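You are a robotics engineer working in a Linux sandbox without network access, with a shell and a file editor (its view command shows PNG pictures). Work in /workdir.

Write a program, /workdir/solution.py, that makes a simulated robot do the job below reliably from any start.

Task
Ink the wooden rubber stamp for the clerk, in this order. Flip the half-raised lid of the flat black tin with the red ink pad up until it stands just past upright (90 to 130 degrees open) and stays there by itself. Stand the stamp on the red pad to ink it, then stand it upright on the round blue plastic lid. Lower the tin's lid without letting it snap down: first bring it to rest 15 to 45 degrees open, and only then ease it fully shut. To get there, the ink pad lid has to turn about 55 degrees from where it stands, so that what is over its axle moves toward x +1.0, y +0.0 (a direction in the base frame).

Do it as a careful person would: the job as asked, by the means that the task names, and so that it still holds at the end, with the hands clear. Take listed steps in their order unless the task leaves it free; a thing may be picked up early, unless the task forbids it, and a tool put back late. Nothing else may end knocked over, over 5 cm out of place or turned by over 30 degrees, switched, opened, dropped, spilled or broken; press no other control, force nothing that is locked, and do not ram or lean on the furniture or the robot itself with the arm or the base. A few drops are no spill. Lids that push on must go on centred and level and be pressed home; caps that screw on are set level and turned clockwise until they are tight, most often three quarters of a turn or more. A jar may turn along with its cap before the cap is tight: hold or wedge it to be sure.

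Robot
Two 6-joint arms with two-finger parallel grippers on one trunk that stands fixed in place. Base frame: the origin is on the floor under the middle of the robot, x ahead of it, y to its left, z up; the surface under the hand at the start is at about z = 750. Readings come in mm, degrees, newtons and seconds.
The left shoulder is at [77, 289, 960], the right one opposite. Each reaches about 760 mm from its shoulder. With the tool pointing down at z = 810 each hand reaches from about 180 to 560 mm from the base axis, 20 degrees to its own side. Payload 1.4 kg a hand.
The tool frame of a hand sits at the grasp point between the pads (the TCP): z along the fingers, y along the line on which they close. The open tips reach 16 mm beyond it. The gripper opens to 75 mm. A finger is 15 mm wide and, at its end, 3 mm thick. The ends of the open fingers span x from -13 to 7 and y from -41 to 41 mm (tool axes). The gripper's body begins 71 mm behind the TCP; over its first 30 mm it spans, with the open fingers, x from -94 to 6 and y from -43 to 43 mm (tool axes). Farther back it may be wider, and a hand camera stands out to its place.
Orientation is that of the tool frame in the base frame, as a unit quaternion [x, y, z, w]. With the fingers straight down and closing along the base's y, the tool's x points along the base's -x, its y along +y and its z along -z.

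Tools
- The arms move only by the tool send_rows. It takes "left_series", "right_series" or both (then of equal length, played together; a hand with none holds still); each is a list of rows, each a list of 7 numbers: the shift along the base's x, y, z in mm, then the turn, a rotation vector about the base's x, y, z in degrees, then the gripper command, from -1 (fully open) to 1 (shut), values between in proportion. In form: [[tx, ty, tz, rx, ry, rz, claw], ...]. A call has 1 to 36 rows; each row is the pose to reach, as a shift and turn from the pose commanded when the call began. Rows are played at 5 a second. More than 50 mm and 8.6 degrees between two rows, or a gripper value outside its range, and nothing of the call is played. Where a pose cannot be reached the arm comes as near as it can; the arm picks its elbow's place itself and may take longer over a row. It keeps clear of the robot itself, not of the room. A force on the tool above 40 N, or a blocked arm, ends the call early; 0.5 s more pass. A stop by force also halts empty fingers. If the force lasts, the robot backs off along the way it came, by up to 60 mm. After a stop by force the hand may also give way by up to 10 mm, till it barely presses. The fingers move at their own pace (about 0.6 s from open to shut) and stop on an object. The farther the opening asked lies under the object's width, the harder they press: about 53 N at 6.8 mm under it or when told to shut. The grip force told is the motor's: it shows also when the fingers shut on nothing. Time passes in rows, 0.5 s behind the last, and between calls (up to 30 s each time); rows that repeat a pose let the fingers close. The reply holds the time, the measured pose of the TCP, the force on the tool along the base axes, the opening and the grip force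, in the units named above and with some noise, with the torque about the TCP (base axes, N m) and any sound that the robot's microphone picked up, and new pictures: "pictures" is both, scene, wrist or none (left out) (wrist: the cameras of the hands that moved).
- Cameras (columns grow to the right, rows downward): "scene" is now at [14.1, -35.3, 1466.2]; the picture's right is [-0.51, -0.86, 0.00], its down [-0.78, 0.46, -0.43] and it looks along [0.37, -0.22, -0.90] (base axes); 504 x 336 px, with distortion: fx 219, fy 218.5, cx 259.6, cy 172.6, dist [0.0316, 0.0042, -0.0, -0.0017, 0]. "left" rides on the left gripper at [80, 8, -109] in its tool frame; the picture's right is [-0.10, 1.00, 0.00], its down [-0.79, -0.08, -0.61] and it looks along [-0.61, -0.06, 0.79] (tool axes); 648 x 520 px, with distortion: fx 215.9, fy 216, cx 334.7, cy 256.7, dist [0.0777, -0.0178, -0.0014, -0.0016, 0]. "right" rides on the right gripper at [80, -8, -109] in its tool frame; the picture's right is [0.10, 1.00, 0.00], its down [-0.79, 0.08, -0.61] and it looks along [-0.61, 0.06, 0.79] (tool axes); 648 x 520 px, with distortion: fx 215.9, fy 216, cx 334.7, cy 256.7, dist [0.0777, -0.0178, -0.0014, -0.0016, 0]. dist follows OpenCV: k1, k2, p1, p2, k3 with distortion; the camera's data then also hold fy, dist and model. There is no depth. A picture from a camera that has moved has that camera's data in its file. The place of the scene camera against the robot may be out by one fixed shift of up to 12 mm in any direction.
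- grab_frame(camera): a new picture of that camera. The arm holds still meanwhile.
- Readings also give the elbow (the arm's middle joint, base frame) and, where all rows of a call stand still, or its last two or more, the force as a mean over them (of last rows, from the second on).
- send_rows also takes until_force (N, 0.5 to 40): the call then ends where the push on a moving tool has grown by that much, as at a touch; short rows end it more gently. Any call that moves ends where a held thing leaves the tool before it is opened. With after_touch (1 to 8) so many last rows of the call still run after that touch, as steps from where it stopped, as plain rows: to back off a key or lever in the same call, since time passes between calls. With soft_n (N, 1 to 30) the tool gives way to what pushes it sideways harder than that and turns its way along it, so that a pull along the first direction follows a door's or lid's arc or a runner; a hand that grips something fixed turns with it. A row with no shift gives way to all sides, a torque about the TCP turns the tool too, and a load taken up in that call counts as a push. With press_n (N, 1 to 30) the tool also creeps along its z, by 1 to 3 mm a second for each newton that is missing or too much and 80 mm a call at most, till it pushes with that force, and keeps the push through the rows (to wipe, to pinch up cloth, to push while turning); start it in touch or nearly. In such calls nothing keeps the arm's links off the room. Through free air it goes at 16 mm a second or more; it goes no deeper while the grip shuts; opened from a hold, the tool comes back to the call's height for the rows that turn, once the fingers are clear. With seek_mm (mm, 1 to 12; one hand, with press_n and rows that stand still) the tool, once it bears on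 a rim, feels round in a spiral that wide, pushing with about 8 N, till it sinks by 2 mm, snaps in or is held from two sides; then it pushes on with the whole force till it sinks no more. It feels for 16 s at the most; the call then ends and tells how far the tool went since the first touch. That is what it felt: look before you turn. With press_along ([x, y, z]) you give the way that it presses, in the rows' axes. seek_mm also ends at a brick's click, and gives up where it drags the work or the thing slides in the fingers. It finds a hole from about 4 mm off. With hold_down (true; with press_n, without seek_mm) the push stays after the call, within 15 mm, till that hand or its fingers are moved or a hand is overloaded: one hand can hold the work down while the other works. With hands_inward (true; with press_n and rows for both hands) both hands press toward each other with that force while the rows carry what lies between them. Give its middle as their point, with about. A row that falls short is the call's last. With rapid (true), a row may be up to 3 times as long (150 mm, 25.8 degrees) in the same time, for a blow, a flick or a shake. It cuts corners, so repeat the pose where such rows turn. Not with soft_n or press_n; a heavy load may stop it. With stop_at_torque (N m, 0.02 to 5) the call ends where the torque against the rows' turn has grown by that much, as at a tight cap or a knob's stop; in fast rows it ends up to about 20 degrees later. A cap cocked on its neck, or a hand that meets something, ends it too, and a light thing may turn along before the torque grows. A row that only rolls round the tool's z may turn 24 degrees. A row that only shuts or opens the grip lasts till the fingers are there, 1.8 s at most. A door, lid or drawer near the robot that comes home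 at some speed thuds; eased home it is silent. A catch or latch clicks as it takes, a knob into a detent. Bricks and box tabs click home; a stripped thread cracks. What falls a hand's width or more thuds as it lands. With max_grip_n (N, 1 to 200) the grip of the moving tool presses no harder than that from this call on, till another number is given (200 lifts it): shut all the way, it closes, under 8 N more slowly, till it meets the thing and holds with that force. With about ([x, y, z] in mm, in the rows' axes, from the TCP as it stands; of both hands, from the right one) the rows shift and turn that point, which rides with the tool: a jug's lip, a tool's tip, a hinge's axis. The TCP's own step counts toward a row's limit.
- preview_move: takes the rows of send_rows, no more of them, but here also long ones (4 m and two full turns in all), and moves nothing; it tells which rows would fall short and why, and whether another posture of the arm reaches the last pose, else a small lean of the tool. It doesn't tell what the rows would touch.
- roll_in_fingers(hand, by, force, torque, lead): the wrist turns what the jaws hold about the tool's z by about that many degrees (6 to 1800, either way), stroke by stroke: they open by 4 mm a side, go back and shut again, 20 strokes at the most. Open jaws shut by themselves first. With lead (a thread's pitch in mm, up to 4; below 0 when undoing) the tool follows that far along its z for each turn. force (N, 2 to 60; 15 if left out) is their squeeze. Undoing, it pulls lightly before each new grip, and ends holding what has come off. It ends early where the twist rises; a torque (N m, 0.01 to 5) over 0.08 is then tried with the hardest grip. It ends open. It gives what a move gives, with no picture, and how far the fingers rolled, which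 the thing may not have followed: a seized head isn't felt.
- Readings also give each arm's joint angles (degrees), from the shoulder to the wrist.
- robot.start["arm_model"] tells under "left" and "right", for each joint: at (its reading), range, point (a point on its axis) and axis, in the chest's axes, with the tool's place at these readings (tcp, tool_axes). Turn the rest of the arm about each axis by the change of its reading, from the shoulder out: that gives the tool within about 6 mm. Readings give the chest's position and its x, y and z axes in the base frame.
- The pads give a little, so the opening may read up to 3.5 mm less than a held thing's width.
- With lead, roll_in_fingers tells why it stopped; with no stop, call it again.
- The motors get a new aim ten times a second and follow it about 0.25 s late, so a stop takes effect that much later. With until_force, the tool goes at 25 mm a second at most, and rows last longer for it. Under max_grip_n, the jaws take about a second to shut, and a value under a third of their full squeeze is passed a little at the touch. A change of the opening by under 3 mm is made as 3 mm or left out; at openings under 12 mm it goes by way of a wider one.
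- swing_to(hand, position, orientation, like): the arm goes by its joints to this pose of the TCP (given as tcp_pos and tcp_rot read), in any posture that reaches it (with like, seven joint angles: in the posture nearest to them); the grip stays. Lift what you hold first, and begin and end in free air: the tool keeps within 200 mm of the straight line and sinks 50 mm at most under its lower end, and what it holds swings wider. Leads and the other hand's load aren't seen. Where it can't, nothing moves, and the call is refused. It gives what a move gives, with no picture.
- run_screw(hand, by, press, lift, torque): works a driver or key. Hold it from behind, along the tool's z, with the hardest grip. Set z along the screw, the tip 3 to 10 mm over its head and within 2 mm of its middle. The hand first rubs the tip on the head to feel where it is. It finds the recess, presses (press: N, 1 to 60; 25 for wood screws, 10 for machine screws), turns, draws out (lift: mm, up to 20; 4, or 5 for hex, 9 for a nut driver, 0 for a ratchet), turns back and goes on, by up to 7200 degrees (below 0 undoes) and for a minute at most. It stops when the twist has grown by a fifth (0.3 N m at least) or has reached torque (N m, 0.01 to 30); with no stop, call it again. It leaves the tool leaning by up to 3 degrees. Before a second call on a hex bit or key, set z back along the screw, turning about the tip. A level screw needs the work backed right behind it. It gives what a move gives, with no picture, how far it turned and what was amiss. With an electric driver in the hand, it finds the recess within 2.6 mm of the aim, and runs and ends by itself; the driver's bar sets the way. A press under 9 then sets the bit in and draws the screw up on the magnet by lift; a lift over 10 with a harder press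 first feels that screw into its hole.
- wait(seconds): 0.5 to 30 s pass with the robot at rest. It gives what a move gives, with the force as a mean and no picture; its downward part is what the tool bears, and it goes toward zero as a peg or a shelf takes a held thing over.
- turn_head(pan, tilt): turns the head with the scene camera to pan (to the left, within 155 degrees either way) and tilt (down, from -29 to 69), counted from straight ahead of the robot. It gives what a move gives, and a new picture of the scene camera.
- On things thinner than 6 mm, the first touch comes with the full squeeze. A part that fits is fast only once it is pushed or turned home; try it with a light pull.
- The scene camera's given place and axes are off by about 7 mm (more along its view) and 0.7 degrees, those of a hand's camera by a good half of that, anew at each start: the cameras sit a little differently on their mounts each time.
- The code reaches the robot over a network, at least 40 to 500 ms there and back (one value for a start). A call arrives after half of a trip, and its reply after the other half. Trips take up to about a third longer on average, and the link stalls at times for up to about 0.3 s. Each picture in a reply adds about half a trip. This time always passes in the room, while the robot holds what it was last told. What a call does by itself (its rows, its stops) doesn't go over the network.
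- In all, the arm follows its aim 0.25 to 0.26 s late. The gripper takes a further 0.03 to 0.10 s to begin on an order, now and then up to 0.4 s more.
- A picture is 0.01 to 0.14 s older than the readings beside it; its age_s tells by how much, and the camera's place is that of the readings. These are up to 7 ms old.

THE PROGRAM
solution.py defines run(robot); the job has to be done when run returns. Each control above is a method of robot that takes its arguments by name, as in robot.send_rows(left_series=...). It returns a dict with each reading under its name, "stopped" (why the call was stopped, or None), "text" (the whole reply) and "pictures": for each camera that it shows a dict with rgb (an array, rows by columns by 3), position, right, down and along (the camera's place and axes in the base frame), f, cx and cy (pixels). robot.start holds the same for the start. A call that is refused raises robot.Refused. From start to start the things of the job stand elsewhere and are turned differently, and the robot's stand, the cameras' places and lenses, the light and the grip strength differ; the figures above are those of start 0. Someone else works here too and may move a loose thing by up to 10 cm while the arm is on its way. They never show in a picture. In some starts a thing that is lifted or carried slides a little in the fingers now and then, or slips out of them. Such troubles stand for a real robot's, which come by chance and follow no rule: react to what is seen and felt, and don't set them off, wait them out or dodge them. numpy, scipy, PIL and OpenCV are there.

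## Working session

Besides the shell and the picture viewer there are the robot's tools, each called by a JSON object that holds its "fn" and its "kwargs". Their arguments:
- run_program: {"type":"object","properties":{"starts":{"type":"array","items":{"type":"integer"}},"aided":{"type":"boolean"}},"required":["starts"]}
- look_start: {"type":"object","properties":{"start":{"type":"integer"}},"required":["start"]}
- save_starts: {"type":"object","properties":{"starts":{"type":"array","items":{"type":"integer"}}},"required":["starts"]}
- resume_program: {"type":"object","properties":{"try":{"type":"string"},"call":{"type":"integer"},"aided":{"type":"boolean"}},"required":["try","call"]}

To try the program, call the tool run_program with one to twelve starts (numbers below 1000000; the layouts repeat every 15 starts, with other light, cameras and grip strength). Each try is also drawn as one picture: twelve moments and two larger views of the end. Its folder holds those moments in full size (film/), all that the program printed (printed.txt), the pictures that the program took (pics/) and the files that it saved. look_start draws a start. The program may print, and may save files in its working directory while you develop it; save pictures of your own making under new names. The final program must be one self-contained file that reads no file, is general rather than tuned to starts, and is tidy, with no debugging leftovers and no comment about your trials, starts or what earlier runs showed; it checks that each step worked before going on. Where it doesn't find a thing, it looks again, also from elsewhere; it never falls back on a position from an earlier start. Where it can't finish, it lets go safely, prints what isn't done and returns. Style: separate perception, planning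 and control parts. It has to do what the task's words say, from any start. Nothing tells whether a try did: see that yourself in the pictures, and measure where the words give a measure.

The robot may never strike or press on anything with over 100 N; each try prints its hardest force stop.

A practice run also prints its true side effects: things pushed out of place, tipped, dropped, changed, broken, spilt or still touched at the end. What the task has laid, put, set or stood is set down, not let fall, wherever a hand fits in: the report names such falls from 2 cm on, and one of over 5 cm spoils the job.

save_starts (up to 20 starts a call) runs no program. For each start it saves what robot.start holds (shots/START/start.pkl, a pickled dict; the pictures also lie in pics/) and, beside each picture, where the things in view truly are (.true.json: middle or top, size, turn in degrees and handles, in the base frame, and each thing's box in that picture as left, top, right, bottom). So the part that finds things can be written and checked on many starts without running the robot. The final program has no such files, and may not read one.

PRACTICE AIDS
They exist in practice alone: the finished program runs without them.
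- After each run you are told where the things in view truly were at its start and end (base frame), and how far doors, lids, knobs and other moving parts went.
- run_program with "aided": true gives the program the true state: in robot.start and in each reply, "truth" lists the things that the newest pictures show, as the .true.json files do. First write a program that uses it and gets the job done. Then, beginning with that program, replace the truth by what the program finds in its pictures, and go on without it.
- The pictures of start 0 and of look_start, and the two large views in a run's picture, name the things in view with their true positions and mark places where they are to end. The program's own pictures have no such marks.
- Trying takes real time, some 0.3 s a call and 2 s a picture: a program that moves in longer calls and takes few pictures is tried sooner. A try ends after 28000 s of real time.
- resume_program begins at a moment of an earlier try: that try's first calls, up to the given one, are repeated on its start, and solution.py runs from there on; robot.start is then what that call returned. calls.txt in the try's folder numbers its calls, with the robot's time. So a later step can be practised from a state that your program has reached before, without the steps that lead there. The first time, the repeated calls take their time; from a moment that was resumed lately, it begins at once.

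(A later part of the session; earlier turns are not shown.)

```bash
cd /workdir && ls && wc -l src/*.py dev/*.py && cat build.sh && cat src/a_head.py
```

```text
__pycache__
build.sh
dev
pics
runs
shots
solution.py
src
start0
view
   282 src/a_head.py
   448 src/b_perception.py
   308 src/c_planning.py
   115 src/d_control.py
   236 src/e_job.py
    75 dev/base0.py
    64 dev/debug.py
    16 dev/e1.py
     9 dev/e1v.py
    28 dev/e1w.py
    27 dev/e2.py
     6 dev/e2v.py
    30 dev/e3.py
    16 dev/err.py
    29 dev/err2.py
    18 dev/fing.py
    19 dev/fing2.py
    56 dev/fing3.py
    15 dev/lag.py
    15 dev/lib.py
     9 dev/mont.py
    22 dev/ov.py
    77 dev/shape.py
    44 dev/shape2.py
    12 dev/summ.py
    19 dev/t1.py
     8 dev/t2.py
    38 dev/t3.py
    94 dev/vis0.py
    13 dev/yel.py
  2148 total
#!/bin/sh
cd /workdir
if [ "$1" = final ]; then cat src/*.py > solution.py; else cat src/*.py dev/debug.py $1 > solution.py; fi
python -m py_compile solution.py && wc -l solution.py
"""Ink a rubber stamp: open the tin, stand the stamp on the pad, then on the blue lid, shut the tin.

Units are mm and degrees, poses are 4 x 4 matrices. The parts:
  geometry    poses, the arms' kinematics, the shapes of the things and of the hand
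  perception  fits the shapes' outlines to the hand cameras' pictures; one Gaussian estimate
              holds the things' poses and the errors of the arms' readings
  planning    picks hands, grasps, pushes and paths that are in reach and clear
  control     moves an arm to where its hand truly has to be
  job         the steps of the task, each checked before the next
"""
import copy
from collections import namedtuple

import cv2
import numpy as np
from scipy.spatial import ConvexHull
from scipy.spatial.transform import Rotation

HANDS = ('left', 'right')
THINGS = ('tin', 'blue', 'stamp')


class Trouble(Exception):
    """A step could not be done the way it was tried."""


# ======================================================================================
# Geometry
# ======================================================================================

X_AXIS, Y_AXIS, UP = np.eye(3)
inv = np.linalg.inv


def length(v):
    return np.linalg.norm(v, axis=-1)


def unit(v):
    return v / (length(v)[..., None] + 1e-12)


def dot(a, b):
    return (a * b).sum(-1)


def wrap(angle, period=360.0):
    return (angle + period / 2) % period - period / 2


def turn(vector):
    """Rotation matrices of rotation vectors."""
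    v = np.radians(np.asarray(vector, float))
    if v.ndim == 1:
        return cv2.Rodrigues(v)[0]
    return Rotation.from_rotvec(v.reshape(-1, 3)).as_matrix().reshape(v.shape + (3,))


def turn_about(axis, angle):
    return turn(axis * np.asarray(angle, float)[..., None])


def turn_vector(matrix):
    return np.degrees(Rotation.from_matrix(matrix.reshape(-1, 3, 3)).as_rotvec()).reshape(matrix.shape[:-1])


def angle_about(axis, a, b):
    """The turn about the axis that takes a's side to b's."""
    return np.degrees(np.arctan2(dot(axis, np.cross(a, b)), dot(a, b) - dot(a, axis) * dot(b, axis)))


def heading(v):
    return np.degrees(np.arctan2(v[..., 1], v[..., 0]))


def apply(matrix, v):
    return (matrix @ v[..., None])[..., 0]


def pose(place=(0, 0, 0), axes=np.eye(3)):
    place = np.asarray(place, float)
    out = np.zeros(np.broadcast_shapes(place.shape[:-1], axes.shape[:-2]) + (4, 4))
    out[..., :3, :3], out[..., :3, 3], out[..., 3, 3] = axes, place, 1
    return out


def place_of(frame):
    return frame[..., :3, 3]


def axes_of(frame):
    return frame[..., :3, :3]


def put(frame, points):
    """Points given in a frame, in the frame's parent."""
    return np.asarray(points, float) @ np.swapaxes(axes_of(frame), -1, -2) + frame[..., None, :3, 3]


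def shifted(frame, by):
    return pose(place_of(frame) + by, axes_of(frame))


def nudged(frame, by):
    """The frame shifted by the first three numbers and turned on the spot by the last three."""
    return pose(place_of(frame) + by[..., :3], turn(by[..., 3:]) @ axes_of(frame))


def difference(to, start):
    """The nudge that takes one frame to the other."""
    to, start = np.broadcast_arrays(to, start)
    spin = turn_vector(axes_of(to) @ np.swapaxes(axes_of(start), -1, -2))
    return np.concatenate([place_of(to) - place_of(start), spin], -1)


def line(start, end, steps=8):
    shares = np.linspace(0, 1, steps + 1)[:, None]
    return nudged(start[..., None, :, :], shares * difference(end, start)[..., None, :])


def grid(*values):
    return [v.ravel() for v in np.meshgrid(*[np.asarray(v, float) for v in values], indexing='ij')]


def tool_axes(bearing, lean):
    """Fingers down and closing level, then leant forward and swung round to a bearing."""
    return turn_about(UP, bearing) @ turn_about(-Y_AXIS, lean) @ np.diag([-1.0, 1.0, -1.0])


class Kinematics:
    """An arm with an upright first axis, three parallel axes and two that cross in the wrist."""

    def __init__(self, start, hand):
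        model = start['arm_model'][hand]
        joints = [i for i, axis in enumerate(model['axis']) if any(axis)]
        chest = pose(start['chest position'], np.array(start['chest axes']).T)
        self.home = np.array(model['at'])[joints]
        self.limits = np.array(model['range'])[joints]
        self.points = put(chest, np.array(model['point'])[joints])
        self.axes = unit(np.array(model['axis'])[joints] @ axes_of(chest).T)
        self.tool = chest @ pose(model['tcp'], turn(turn_vector(np.array(model['tool_axes']).T)))
        self.wrist = self.points[5] + self.axes[5] * dot(self.points[4] - self.points[5], self.axes[5])
        self.home_jacobian = self.jacobian(self.home)

    def forward(self, angles):
        """The tool's pose, and a point and the direction of each joint's axis."""
        moved, points, axes = pose(np.zeros(angles.shape[:-1] + (3,))), [], []
        for i, (point, axis) in enumerate(zip(self.points, self.axes)):
            points.append(apply(axes_of(moved), point) + place_of(moved))
            axes.append(apply(axes_of(moved), axis))
            spin = turn_about(axis, angles[..., i] - self.home[i])
            moved = moved @ pose(point - apply(spin, point), spin)
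        return moved @ self.tool, np.stack(points, -2), np.stack(axes, -2)

    def inverse(self, tool):
        """Joint angles, elbow up. Out of reach, the elbow comes out straight."""
        base, shoulder, elbow, cuff = self.points[:4]
        upright, across, _, _, tilt, roll = self.axes
        spin = axes_of(tool) @ axes_of(self.tool).T
        wrist = place_of(tool) + apply(spin, self.wrist - place_of(self.tool))
        first = angle_about(upright, self.wrist - base, wrist - base)
        back = turn_about(upright, -first)
        wrist, spin = apply(back, wrist - base) + base, back @ spin
        pointing = apply(spin, roll)
        pitch = angle_about(across, np.cross(across, roll), np.cross(across, pointing))
        span = wrist + apply(turn_about(across, pitch), cuff - self.wrist) - shoulder
        upper, fore = elbow - shoulder, cuff - elbow
        cosine = (dot(span, span) - dot(upper, upper) - dot(fore, fore)) / (2 * length(upper) * length(fore))
        bend = angle_about(across, upper, fore)
        third = np.sign(bend) * np.degrees(np.arccos(np.clip(cosine, -1, 1))) - bend
        second = angle_about(across, upper + apply(turn_about(across, third), fore), span)
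        spin = turn_about(across, -pitch) @ spin
        fifth = angle_about(tilt, roll, apply(spin, roll))
        sixth = angle_about(roll, tilt, apply(turn_about(tilt, -fifth) @ spin, tilt))
        return wrap(self.home + np.stack([first, second, third, pitch - second - third, fifth, sixth], -1))

    def room(self, angles):
        """Degrees left to the nearest joint limit; a nearly straight elbow counts as a limit."""
        left = np.minimum(angles - self.limits[:, 0], self.limits[:, 1] - angles)
        return np.minimum(left.min(-1), (angles[..., 2] - 14) / 2)

    def jacobian(self, angles):
        tool, points, axes = self.forward(angles)
        shifts = np.radians(np.cross(axes, place_of(tool)[..., None, :] - points))
        return np.swapaxes(np.concatenate([shifts, axes], -1), -1, -2)

    def error_basis(self, tool):
        """How the tool is nudged by offsets of the six joints and by a misplaced base."""
        joints = self.jacobian(self.inverse(tool))
        joints[..., :3, :] -= self.home_jacobian[:3]
        base = np.zeros(joints.shape) + np.eye(6)
        lever = place_of(tool) - place_of(self.tool)
        base[..., :3, 3:] = np.radians(np.cross(lever[..., None, :], np.eye(3)))
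        return np.concatenate([joints, base], -1)


class Solid:
    """A convex part of a thing, of one material."""

    def __init__(self, corners, material):
        self.corners, self.material = np.asarray(corners, float), material
        self.middle = self.corners.mean(0)
        self.radius = length(self.corners - self.middle).max()
        hull = ConvexHull(self.corners)
        self.planes = hull.equations
        self.edges = np.array([(*np.delete(hull.simplices[face], k), face, other)
                               for face in range(len(self.planes))
                               for k, other in enumerate(hull.neighbors[face])
                               if face < other and dot(self.planes[face, :3], self.planes[other, :3]) < 0.99999])

    def rim(self, eye):
        """Both ends of each edge on the outline seen from the eye."""
        facing = self.planes[:, :3] @ eye + self.planes[:, 3] > 0
        edges = self.edges[facing[self.edges[:, 2]] != facing[self.edges[:, 3]]]
        return self.corners[edges[:, 0]], self.corners[edges[:, 1]]

    def depth(self, eye, rays):
        """How far each unit ray from the eye goes before it meets the solid."""
        out = np.full(len(rays), np.inf)
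        towards = self.middle - eye
        near = dot(towards, towards) - (rays @ towards) ** 2 < self.radius ** 2
        if near.any():
            slope = rays[near] @ self.planes[:, :3].T + 1e-12
            far = -(self.planes[:, :3] @ eye + self.planes[:, 3]) / slope
            enter, leave = np.where(slope < 0, far, 0).max(1), np.where(slope > 0, far, np.inf).min(1)
            out[near] = np.where(enter < leave, enter, np.inf)
        return out


def block(material, xs, ys, zs):
    return Solid(np.stack(grid(xs, ys, zs), -1), material)


def lathe(material, profile, sides=20):
    ring = apply(turn_about(UP, np.arange(sides) * 360 / sides), X_AXIS)
    return Solid(np.vstack([radius * ring + height * UP for radius, height in profile]), material)


# The tin's frame lies under its middle, x towards the hinge. The lid's frame is on the hinge.
HINGE = np.array([37.0, 0.0, 12.0])
LID_LENGTH, LID_INSIDE, LID_OUTSIDE = 72.7, 0.4, 8.6
PAD_HEIGHT, BLUE_HEIGHT, BLUE_RADIUS = 14.5, 10.6, 55.8
# The stamp's frame is in the middle of its knob, x along the block, z up the handle.
KNOB_HEIGHT, KNOB_RADIUS = 63.0, 15.0
SOLE = np.stack(grid((-30, 30), (-11.5, 11.5), [-KNOB_HEIGHT]), -1)
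FULL_OPENING = 75.0
TABLE_HEIGHT = 750.0
# Cuts through a finger from its tip on: x, z and thickness at the front, then at the back.
FINGER_CUTS = [((7.0, 14.3, 2.4), (-4.2, 16.0, 2.0)), ((8.5, -13.2, 5.9), (-17.4, 1.0, 4.0)),
               ((8.9, -50.4, 20.9), (-43.1, -40.3, 18.0)), ((9.0, -68.0, 27.0), (-66.0, -68.0, 27.0))]


def finger_cut(index, side):
    return [(x, side * y, z) for x, z, thick in FINGER_CUTS[index] for y in (0, thick)]


def finger(side):
    return [Solid(finger_cut(i, side) + finger_cut(i + 1, side), material)
            for i, material in enumerate(('finger', 'finger', 'hand'))]


SHAPES = {
    'tin': [block('tin', (-35.4, 35.4), (-54.2, 54.2), (0, 12)), block('pad', (-31, 31), (-50, 50), (12, 14.8)),
            block('pin', (35.4, 38.5), (-42, 42), (10.5, 13.5))],
    'lid': [block('tin', (-LID_LENGTH, -0.8), (-54.7, 54.7), (LID_INSIDE, LID_OUTSIDE))],
    'blue': [lathe('blue', [(BLUE_RADIUS, 0), (BLUE_RADIUS, BLUE_HEIGHT)], 48)],
    'stamp': [block('rubber', (-30, 30), (-11.5, 11.5), (-63, -61)),
              block('wood', (-31.5, 31.5), (-12.6, 12.6), (-61, -43.6)),
              block('label', (-28, 28), (-13.0, -12.5), (-58.5, -46.5)),
              lathe('wood', [(8, -43.6), (6, -30)]), lathe('wood', [(6, -30), (7.5, -16)]),
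              lathe('wood', [(7.5, -16), (14, -4), (15.2, 3.5), (10.0, 13.0)])],
    'finger+': finger(1),
    'finger-': finger(-1),
    'palm': [block('hand', (-94, 10), (-68, 68), (-100, -60))],
}
BODIES = {'fingers': ('finger+', 'finger-'), 'tin': ('tin', 'lid'), 'blue': ('blue',), 'stamp': ('stamp',)}


def lid_pose(tin, angle):
    return tin @ pose(HINGE, turn_about(Y_AXIS, angle))
```

```bash
cd /workdir && cat src/b_perception.py
```

```text
# ======================================================================================
# Perception
# ======================================================================================

# Which colour cue drops across the outline of a material, by what lies beside it.
EDGE_CUES = {('tin', None): 'dark', ('finger', None): 'dark',
             ('pad', None): 'red', ('pad', 'tin'): 'red', ('blue', None): 'blue',
             ('wood', None): 'yellow', ('wood', 'tin'): 'yellow', ('wood', 'pad'): 'yellow',
             ('wood', 'blue'): 'yellow', ('wood', 'rubber'): 'yellow', ('label', 'wood'): 'pale'}

Outline = namedtuple('Outline', 'body points pixels normals cues slack')
Fit = namedtuple('Fit', 'belief share count surprise')


def sample(image, pixels):
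    pixels = pixels.astype(np.float32)
    return cv2.remap(image, pixels[..., 0], pixels[..., 1], cv2.INTER_LINEAR, borderMode=cv2.BORDER_REPLICATE)


class Picture:
    """A hand camera's picture with its lens and its colour cues."""

    def __init__(self, data, hand, opening):
        self.hand, self.opening = hand, opening
        axes = np.array([data['right'], data['down'], data['along']]).T
        self.read_camera = pose(data['position'], turn(turn_vector(axes)))
        self.focal = np.array([data['f'], data.get('fy', data['f'])])
        self.centre = np.array([data['cx'], data['cy']])
        self.distortion = np.array(data.get('dist', np.zeros(5)), float)
        rgb = np.asarray(data['rgb'], np.float32)
        self.size = np.array(rgb.shape[1::-1])
        self.colour = cv2.GaussianBlur(rgb, (0, 0), 0.7)
        red, green, blue = cv2.split(np.log(cv2.GaussianBlur(rgb, (0, 0), 1.0) + 10))
        yellow = 3.0 * (green - blue) - 1.5 * (red - green)
        self.cues = {'dark': 0.7 * (blue - red) - 0.15 * (red + green + blue), 'red': 1.2 * (red - green),
                     'blue': 0.7 * (blue - red), 'yellow': yellow, 'pale': blue - red}
        self.soft_cues = {name: cv2.GaussianBlur(cue, (0, 0), 1.3) for name, cue in self.cues.items()}

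    def project(self, points):
        x, y = (points[:, :2] / np.maximum(points[:, 2:], 1e-3)).T
        k1, k2, p1, p2, k3 = self.distortion
        r2 = np.minimum(x * x + y * y, 4.0)
        gain = 1 + r2 * (k1 + r2 * (k2 + r2 * k3))
        return np.stack([x * gain + 2 * p1 * x * y + p2 * (r2 + 2 * x * x),
                         y * gain + 2 * p2 * x * y + p1 * (r2 + 2 * y * y)], -1) * self.focal + self.centre

    def rays(self, pixels):
        flat = ((pixels - self.centre) / self.focal).reshape(-1, 1, 2)
        flat = cv2.undistortPoints(flat, np.eye(3), self.distortion).reshape(-1, 2)
        return unit(np.c_[flat, np.ones(len(flat))])

    def blobs(self, name):
        """Compact patches that stand out in a cue, as (contrast, pixels), clearest first."""
        cue, found = self.soft_cues[name], []
        for level in np.arange(np.percentile(cue, 40), cue.max(), 0.08):
            count, labels, boxes, _ = cv2.connectedComponentsWithStats((cue > level).astype(np.uint8))
            for label in range(1, count):
                left, top, width, height, area = boxes[label]
                if area < 60 or area > cue.size / 4 or area < 0.2 * width * height:
                    continue
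                window = np.s_[max(top - 7, 0):top + height + 7, max(left - 7, 0):left + width + 7]
                patch = (labels[window] == label).astype(np.uint8)
                ring = cv2.dilate(patch, np.ones((13, 13))) > cv2.dilate(patch, np.ones((5, 5)))
                contrast = np.median(cue[window][patch > 0]) - np.percentile(cue[window][ring], 75)
                if contrast > 0.12:
                    corner = (window[1].start, window[0].start)
                    found.append((contrast, np.argwhere(patch)[:, ::-1] + np.array(corner, float)))
        return sorted(found, key=lambda blob: -blob[0])

    def trace(self, frames, bodies, gap=2.5):
        """Points along the visible outlines of some bodies; frames has all bodies in camera axes."""
        eyes = {body: place_of(inv(frame)) for body, frame in frames.items()}
        parts = [(body, solid) for body in frames for solid in SHAPES[body]]
        owner, own, points, outward = [], [], [], []
        for index, (body, solid) in enumerate(parts):
            if body not in bodies:
                continue
            starts, ends = solid.rim(eyes[body])
            a, b = put(frames[body], starts), put(frames[body], ends)
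            counts = np.minimum(length(self.project(a) - self.project(b)), 400) / gap
            counts = np.where((a[:, 2] > 15) & (b[:, 2] > 15), counts, 0)
            passed = np.r_[0, np.cumsum(counts)]
            marks = np.arange(0.5, passed[-1])
            edge = np.searchsorted(passed, marks) - 1
            local = starts[edge] + ((marks - passed[edge]) / counts[edge])[:, None] * (ends - starts)[edge]
            seen = put(frames[body], local)
            side = unit(np.cross((b - a)[edge], seen))
            side *= np.sign(dot(seen - put(frames[body], [solid.middle]), side))[:, None]
            owner.append(np.full(len(local), index))
            own.append(local)
            points.append(seen)
            outward.append(side)
        owner, own, points, outward = map(np.concatenate, (owner, own, points, outward))
        along = np.cross(outward, unit(points))
        outward *= length(points)[:, None] / self.focal[0]
        rays = unit(np.concatenate([points + pixels * outward for pixels in (-0.4, 2.2, -2.5)]))
        depths = np.array([solid.depth(eyes[body], rays @ axes_of(frames[body])) for body, solid in parts])
        on, beside, within = np.where(np.isfinite(depths.min(0)), depths.argmin(0), -1).reshape(3, -1)
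        material = [solid.material for _, solid in parts] + [None]
        cues = np.array(['' if material[i] == 'label' and material[o] != 'label'
                         else EDGE_CUES.get((material[o], material[b]), '')
                         for o, b, i in zip(owner, beside, within)], dtype='U8')
        pixels = self.project(points)
        normals = unit(self.project(points + along) - pixels)[:, ::-1] * (1, -1)
        normals *= np.sign(dot(self.project(points + outward) - pixels, normals))[:, None]
        keep = (on == owner) & (cues != '') & ((pixels > 6) & (pixels < self.size - 7)).all(1)
        body = np.array([bodies.index(parts[i][0]) for i in owner[keep]], int)
        # Close up, the shapes' own inexactness spans more pixels.
        slack = np.maximum(1.0, 0.5 * self.focal[0] / length(points[keep]))
        return Outline(body, own[keep], pixels[keep], normals[keep], cues[keep], slack)

    def best_shift(self, outline, reach):
        """The shift of the whole outline that suits the cues best, and how well it does."""
        steps = np.arange(-(reach // 2), reach // 2 + 1) * 2.0
        shifts = np.stack(grid(steps, steps), -1)
        score = np.zeros(len(shifts))
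        for name in set(outline.cues):
            chosen = outline.cues == name
            at, out = outline.pixels[chosen, None] + shifts, 2.5 * outline.normals[chosen, None]
            drop = sample(self.soft_cues[name], at - out) - sample(self.soft_cues[name], at + out)
            score += (np.clip(drop, -0.15, 0.35) - 0.1).sum(0)
        return shifts[score.argmax()], score.max()

    def edges(self, outline, shift, reach):
        """Per outline point: how far out along its normal the edge lies, and whether it is clear."""
        steps = np.arange(-reach - 3, reach + 3.1, 0.5)
        across = outline.normals[:, None, ::-1] * (1, -1)
        probes = outline.pixels[:, None] + shift + steps[:, None] * outline.normals[:, None]
        profile = np.zeros(probes.shape[:2])
        for name in set(outline.cues):
            chosen = outline.cues == name
            profile[chosen] = np.mean([sample(self.cues[name], (probes + k * across)[chosen]) for k in (-1, 0, 1)], 0)
        drop, steps, rows = profile[:, :-6] - profile[:, 6:], steps[3:-3], np.arange(len(probes))
        merit = np.minimum(drop, 0.25 + 0.3 * drop) * (1 - 0.4 * (steps / (reach + 1.5)) ** 2)
        rough = merit[:, 3:-3].argmax(1) + 3
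        # The cue tells which edge is meant; the full colour, which is sharper, tells where it lies.
        colour = np.mean([sample(self.colour, probes + k * across) for k in (-1, 0, 1)], 0)
        change = colour[rows, rough] - colour[rows, rough + 6]
        slope = dot(colour[:, :-2] - colour[:, 2:], change[:, None])[:, 2:-2]
        peak = np.where(np.abs(np.arange(len(steps)) - rough[:, None]) <= 2, slope, -np.inf).argmax(1)
        before, top, after = (slope[rows, peak + k] for k in (-1, 0, 1))
        fine = np.clip(0.5 * (before - after) / np.minimum(before - 2 * top + after, -1e-6), -1, 1)
        return steps[peak] + 0.5 * fine + outline.normals @ shift, drop[rows, rough] > 0.12


class Belief:
    """The estimate of the things' poses and of the errors of the arms and their cameras."""

    PLAY = np.array([1.0, 1.0, 1.0, 0.25, 0.25, 0.25])
    STANDING = np.array([1.0, 1.0, 0.4, 0.2, 0.2, 1.0])

    def __init__(self, table):
        spreads = {'table': [10], 'tin': [1] * 4, 'blue': [1] * 2, 'stamp': [1] * 6}
        for hand in HANDS:
            spreads[hand, 'arm'] = [2.2] * 6 + [6] * 3 + [0.7] * 3
            spreads[hand, 'play'] = self.PLAY
            spreads[hand, 'mount'] = [3, 3, 6, 0.3, 0.3, 0.3]
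        ends = np.cumsum([len(spread) for spread in spreads.values()])
        self.slots = {name: np.arange(end - len(spreads[name]), end) for name, end in zip(spreads, ends)}
        self.values = np.zeros(ends[-1])
        self.values[self.slots['table']] = table
        self.covariance = np.diag(np.concatenate(list(spreads.values())) ** 2.0)
        self.known = set()
        self.stamp_guess, self.holder, self.picked_at = pose(), None, ()

    def __getitem__(self, name):
        return self.values[self.slots[name]]

    def copy(self):
        other = copy.copy(self)
        other.values, other.covariance, other.known = self.values.copy(), self.covariance.copy(), set(self.known)
        return other

    def spread(self, name):
        return np.sqrt(np.diag(self.covariance)[self.slots[name]])

    def fade(self, name, keep, fresh):
        """Scales a part of the estimate and adds fresh doubt to it."""
        slot = self.slots[name]
        self.values[slot] *= keep
        self.covariance[slot] *= keep
        self.covariance[:, slot] *= keep
        self.covariance[slot, slot] += np.square(fresh)

    def reset(self, name, values, spread):
        self.fade(name, 0.0, spread)
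        self.values[self.slots[name]] = values
        self.known.add(name)

    def set_stamp(self, frame, spread, holder=None):
        """The frame is in the holding tool's axes, or else in the base frame."""
        if holder and not self.holder:
            self.picked_at += (place_of(self.stamp),)
        self.stamp_guess, self.holder = frame if holder else shifted(frame, -self.table * UP), holder
        self.reset('stamp', 0.0, spread)

    def expect_lid(self, angle):
        """After a push: the lid should stand near this angle, and the tin may have slid."""
        self.values[self.slots['tin'][3]] = angle
        self.fade('tin', 1.0, [3, 2, 2, 9])

    @property
    def table(self):
        return self['table'][0]

    @property
    def lid_angle(self):
        return self['tin'][3]

    @property
    def tin(self):
        x, y, yaw, _ = self['tin']
        return pose((x, y, self.table), turn(yaw * UP))

    @property
    def blue(self):
        return pose((*self['blue'], self.table))

    @property
    def stamp(self):
        """In the holding tool's axes while it is held."""
        frame = nudged(self.stamp_guess, self['stamp'])
        return frame if self.holder else shifted(frame, self.table * UP)

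    def error(self, hand, basis):
        return basis @ self[hand, 'arm'] + self[hand, 'play']


class Eyes:
    """Keeps the belief up to date with pictures of the hand cameras."""

    MATCH, FEWEST, MOST_SURPRISE = 0.62, 25, 30.0

    def __init__(self, start, kinematics, read_tools, table):
        self.kinematics = kinematics
        self.belief = Belief(table)
        self.mounts = {hand: inv(read_tools[hand]) @ Picture(start['pictures'][hand], hand, 0).read_camera
                       for hand in HANDS}
        self.posture = {hand: kinematics[hand].home for hand in HANDS}

    def true_tool(self, hand, read):
        return nudged(read, self.belief.error(hand, self.kinematics[hand].error_basis(read)))

    def read_tool(self, hand, true):
        """What the arm has to read for its tool to be truly at this pose."""
        read = true
        for _ in range(2):
            read = nudged(true, -self.belief.error(hand, self.kinematics[hand].error_basis(read)))
        return read

    def see(self, picture, wanted=()):
        """Takes in a picture and tells which things it confirms. Wanted things are searched for
        all over it when they aren't where they were believed to be."""
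        hand = picture.hand
        self.picture, self.read = picture, picture.read_camera @ inv(self.mounts[hand])
        self.basis = self.kinematics[hand].error_basis(self.read)
        posture = self.kinematics[hand].inverse(self.read)
        keep = 0.97 * np.exp(-length(posture - self.posture[hand]) / 40)
        self.posture[hand] = posture
        self.belief.fade((hand, 'play'), keep, Belief.PLAY * np.sqrt(1 - keep ** 2))
        if self.belief.spread((hand, 'mount'))[2] > 0.8:
            self._take(self._fit(self.belief, 'fingers', 12))
        seen = set()
        for thing in THINGS:
            if thing in self.belief.known and self._take(self._track(thing)):
                seen.add(thing)
        for thing in THINGS:
            if thing in wanted and thing not in seen and self._take(self._search(thing)):
                seen.add(thing)
        return seen

    def _good(self, fit):
        return fit and fit.share >= self.MATCH and fit.count >= self.FEWEST and fit.surprise <= self.MOST_SURPRISE

    def _take(self, fit):
        if self._good(fit):
            self.belief = fit.belief
        return self._good(fit)

    def _camera(self, belief):
        """The camera's pose in the tool's frame, and the tool's in the base frame."""
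        hand = self.picture.hand
        return self.mounts[hand] @ nudged(pose(), belief[hand, 'mount']), nudged(self.read, belief.error(hand, self.basis))

    def _frames(self, belief):
        """The poses of all known bodies in camera axes."""
        mount, tool = self._camera(belief)
        from_tool, half = inv(mount), self.picture.opening / 2 * Y_AXIS
        from_base = from_tool @ inv(tool)
        frames = {'palm': from_tool, 'finger+': from_tool @ pose(half), 'finger-': from_tool @ pose(-half)}
        if 'tin' in belief.known:
            frames['tin'] = from_base @ belief.tin
            frames['lid'] = lid_pose(frames['tin'], belief.lid_angle)
        if 'blue' in belief.known:
            frames['blue'] = from_base @ belief.blue
        if 'stamp' in belief.known and belief.holder in (None, self.picture.hand):
            frames['stamp'] = (from_tool if belief.holder else from_base) @ belief.stamp
        return frames

    def _outline(self, belief, thing):
        frames = self._frames(belief)
        if BODIES[thing][0] not in frames:
            return None
        outline = self.picture.trace(frames, BODIES[thing])
        return outline if len(outline.pixels) >= 12 else None

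    def _slopes(self, belief, thing, outline):
        """How far each outline point moves along its normal with each number of the estimate."""
        hand = self.picture.hand
        names = [(hand, 'mount')]
        if thing != 'fingers':
            names += [thing, 'table', (hand, 'arm'), (hand, 'play')]
        trial, slopes = belief.copy(), np.zeros((len(outline.pixels), len(belief.values)))
        for index in np.concatenate([belief.slots[name] for name in names]):
            trial.values[index] += 0.01
            frames = self._frames(trial)
            frames = np.array([frames[body] for body in BODIES[thing]])[outline.body]
            pixels = self.picture.project(apply(axes_of(frames), outline.points) + place_of(frames))
            slopes[:, index] = dot(pixels - outline.pixels, outline.normals) / 0.01
            trial.values[index] = belief.values[index]
        return slopes

    def _fit(self, prior, thing, reach, start=None):
        """Moves the estimate until the thing's outline lies on the picture's edges."""
        belief = (start or prior).copy()
        outline = self._outline(belief, thing)
        if outline is None:
            return None
        shift, _ = self.picture.best_shift(outline, reach)
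        stiffness = inv(prior.covariance)
        for band in (6, 5, 4, 3, 2, 2):
            offsets, clear = self.picture.edges(outline, shift, band)
            slopes, step = self._slopes(belief, thing, outline), np.zeros(len(belief.values))
            misses, scale = offsets - outline.normals @ shift, band / 3 * outline.slack
            for _ in range(3):
                weights = clear / (1 + (misses / scale) ** 2) / (2.2 * scale) ** 2
                total = stiffness + slopes.T @ (weights[:, None] * slopes)
                step = np.linalg.solve(total, slopes.T @ (weights * offsets) + stiffness @ (prior.values - belief.values))
                misses = offsets - slopes @ step
            belief.values += step
            outline, shift = self._outline(belief, thing), np.zeros(2)
            if outline is None:
                return None
        covariance = inv(total)
        belief.covariance = (covariance + covariance.T) / 2
        offsets, clear = self.picture.edges(outline, shift, 3)
        matched, change = clear & (np.abs(offsets) < 1.6 * outline.slack), belief.values - prior.values
        return Fit(belief, matched.mean(), matched.sum(), change @ stiffness @ change)

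    def _ranked(self, beliefs, thing, reach):
        """The beliefs that show the thing, those first whose outline suits the picture best."""
        outlines = [(belief, self._outline(belief, thing)) for belief in beliefs]
        scored = [(self.picture.best_shift(outline, reach)[1], belief) for belief, outline in outlines if outline]
        return [belief for _, belief in sorted(scored, key=lambda pair: -pair[0])]

    def _track(self, thing):
        """Looks for a thing about where it is believed to be."""
        prior = self.belief.copy()
        # The lid's glossy rim can mislead a single view, so each picture judges its angle anew.
        prior.fade(thing, 1.0, (0.1, 0.1, 0.1, 4.0) if thing == 'tin' else 0.1)
        outline = self._outline(prior, thing)
        if outline is None:
            return None
        slopes = self._slopes(prior, thing, outline)
        doubt = np.sqrt(np.percentile(dot(slopes @ prior.covariance, slopes), 75))
        reach = int(np.clip(3 * doubt + 4, 6, 44))
        starts = [prior]
        if thing == 'tin':
            angles = prior.lid_angle + np.linspace(-2.5, 2.5, 11) * prior.spread('tin')[3]
            starts = [self._varied(prior, 'tin', (0, 0, 0, angle - prior.lid_angle))
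                      for angle in np.unique(np.clip(angles, 0, 180))]
        elif thing == 'stamp':
            starts.append(self._reversed_stamp(prior))
        best = self._ranked(starts, thing, reach)[0]
        return self._fit(best if thing == 'stamp' else prior, thing, reach, best)

    @staticmethod
    def _varied(belief, name, by):
        other = belief.copy()
        other.values[other.slots[name]] += by
        return other

    @staticmethod
    def _reversed_stamp(belief):
        """The same belief with the stamp's label on its other side."""
        other = belief.copy()
        other.stamp_guess = belief.stamp_guess @ pose(axes=turn(180 * UP))
        return other

    def _search(self, thing):
        """Looks for a thing all over the picture."""
        guesses = {'tin': self._tin_guesses, 'blue': self._blue_guesses, 'stamp': self._stamp_guesses}[thing]()
        fits = [self._fit(guess, thing, 16) for guess in self._ranked(guesses, thing, 16)[:4]]
        fits = [fit for fit in fits if self._good(fit) and fit.share > 0.7 and fit.count > 45]
        return max(fits, key=lambda fit: fit.count * (fit.share - 0.55), default=None)

    def _patches(self, cue, height, smallest, largest, most):
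        """Blobs of a cue as points on a level over the table, if their area there is plausible."""
        mount, tool = self._camera(self.belief)
        camera, patches = tool @ mount, []
        for _, pixels in self.picture.blobs(cue):
            rays = self.picture.rays(pixels) @ axes_of(camera).T
            if rays[:, 2].max() > -0.1:
                continue
            far = (self.belief.table + height - place_of(camera)[2]) / rays[:, 2]
            points = (place_of(camera) + far[:, None] * rays)[:, :2]
            area = np.sum(far ** 2 * (rays @ axes_of(camera)[:, 2]) ** 3) / self.picture.focal.prod()
            middle = points.mean(0)
            if (smallest < area < largest and middle[0] > 150 and length(middle) < 850
                    and all(length(middle - other.mean(0)) > 18 for other in patches)):
                patches.append(points)
        return patches[:most]

    def _tin_guesses(self):
        known, guesses = 'tin' in self.belief.known, []
        places = [(*self.belief['tin'][:2] + (dx, dy), self.belief['tin'][2])
                  for dx, dy in zip(*grid(*[range(-90, 91, 30)] * 2))] if known and self.belief.lid_angle < 40 else []
        for points in self._patches('red', PAD_HEIGHT, 300, 8000, 3):
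            middle, (a, b), angle = cv2.minAreaRect(points.astype(np.float32))
            places += [(*middle, wrap(angle + (90 if a > b else 0), 180)), (*middle, 0.0)]
        for place in places:
            for angle in [self.belief.lid_angle] if known else [40, 55, 70]:
                guesses.append(self.belief.copy())
                guesses[-1].reset('tin', (*place, angle), (40, 40, 15, 12))
        return guesses

    def _blue_guesses(self):
        guesses = []
        for points in self._patches('blue', BLUE_HEIGHT, 800, 13000, 3):
            middle, radius = cv2.minEnclosingCircle(points.astype(np.float32))
            for place in (middle, points.mean(0)):
                guesses.append(self.belief.copy())
                guesses[-1].reset('blue', place, 40)
        return guesses

    def _stamp_guesses(self):
        if self.belief.holder:
            return []
        guesses = []
        for points in self._patches('yellow', 35, 350, 3500, 5):
            middle = points.mean(0)
            for yaw in range(0, 360, 30):
                frame = pose((*middle, self.belief.table + KNOB_HEIGHT), turn(yaw * UP))
                guesses.append(self.belief.copy())
                guesses[-1].set_stamp(frame, (40, 40, 1.0, 0.3, 0.3, 25))
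        return guesses
```

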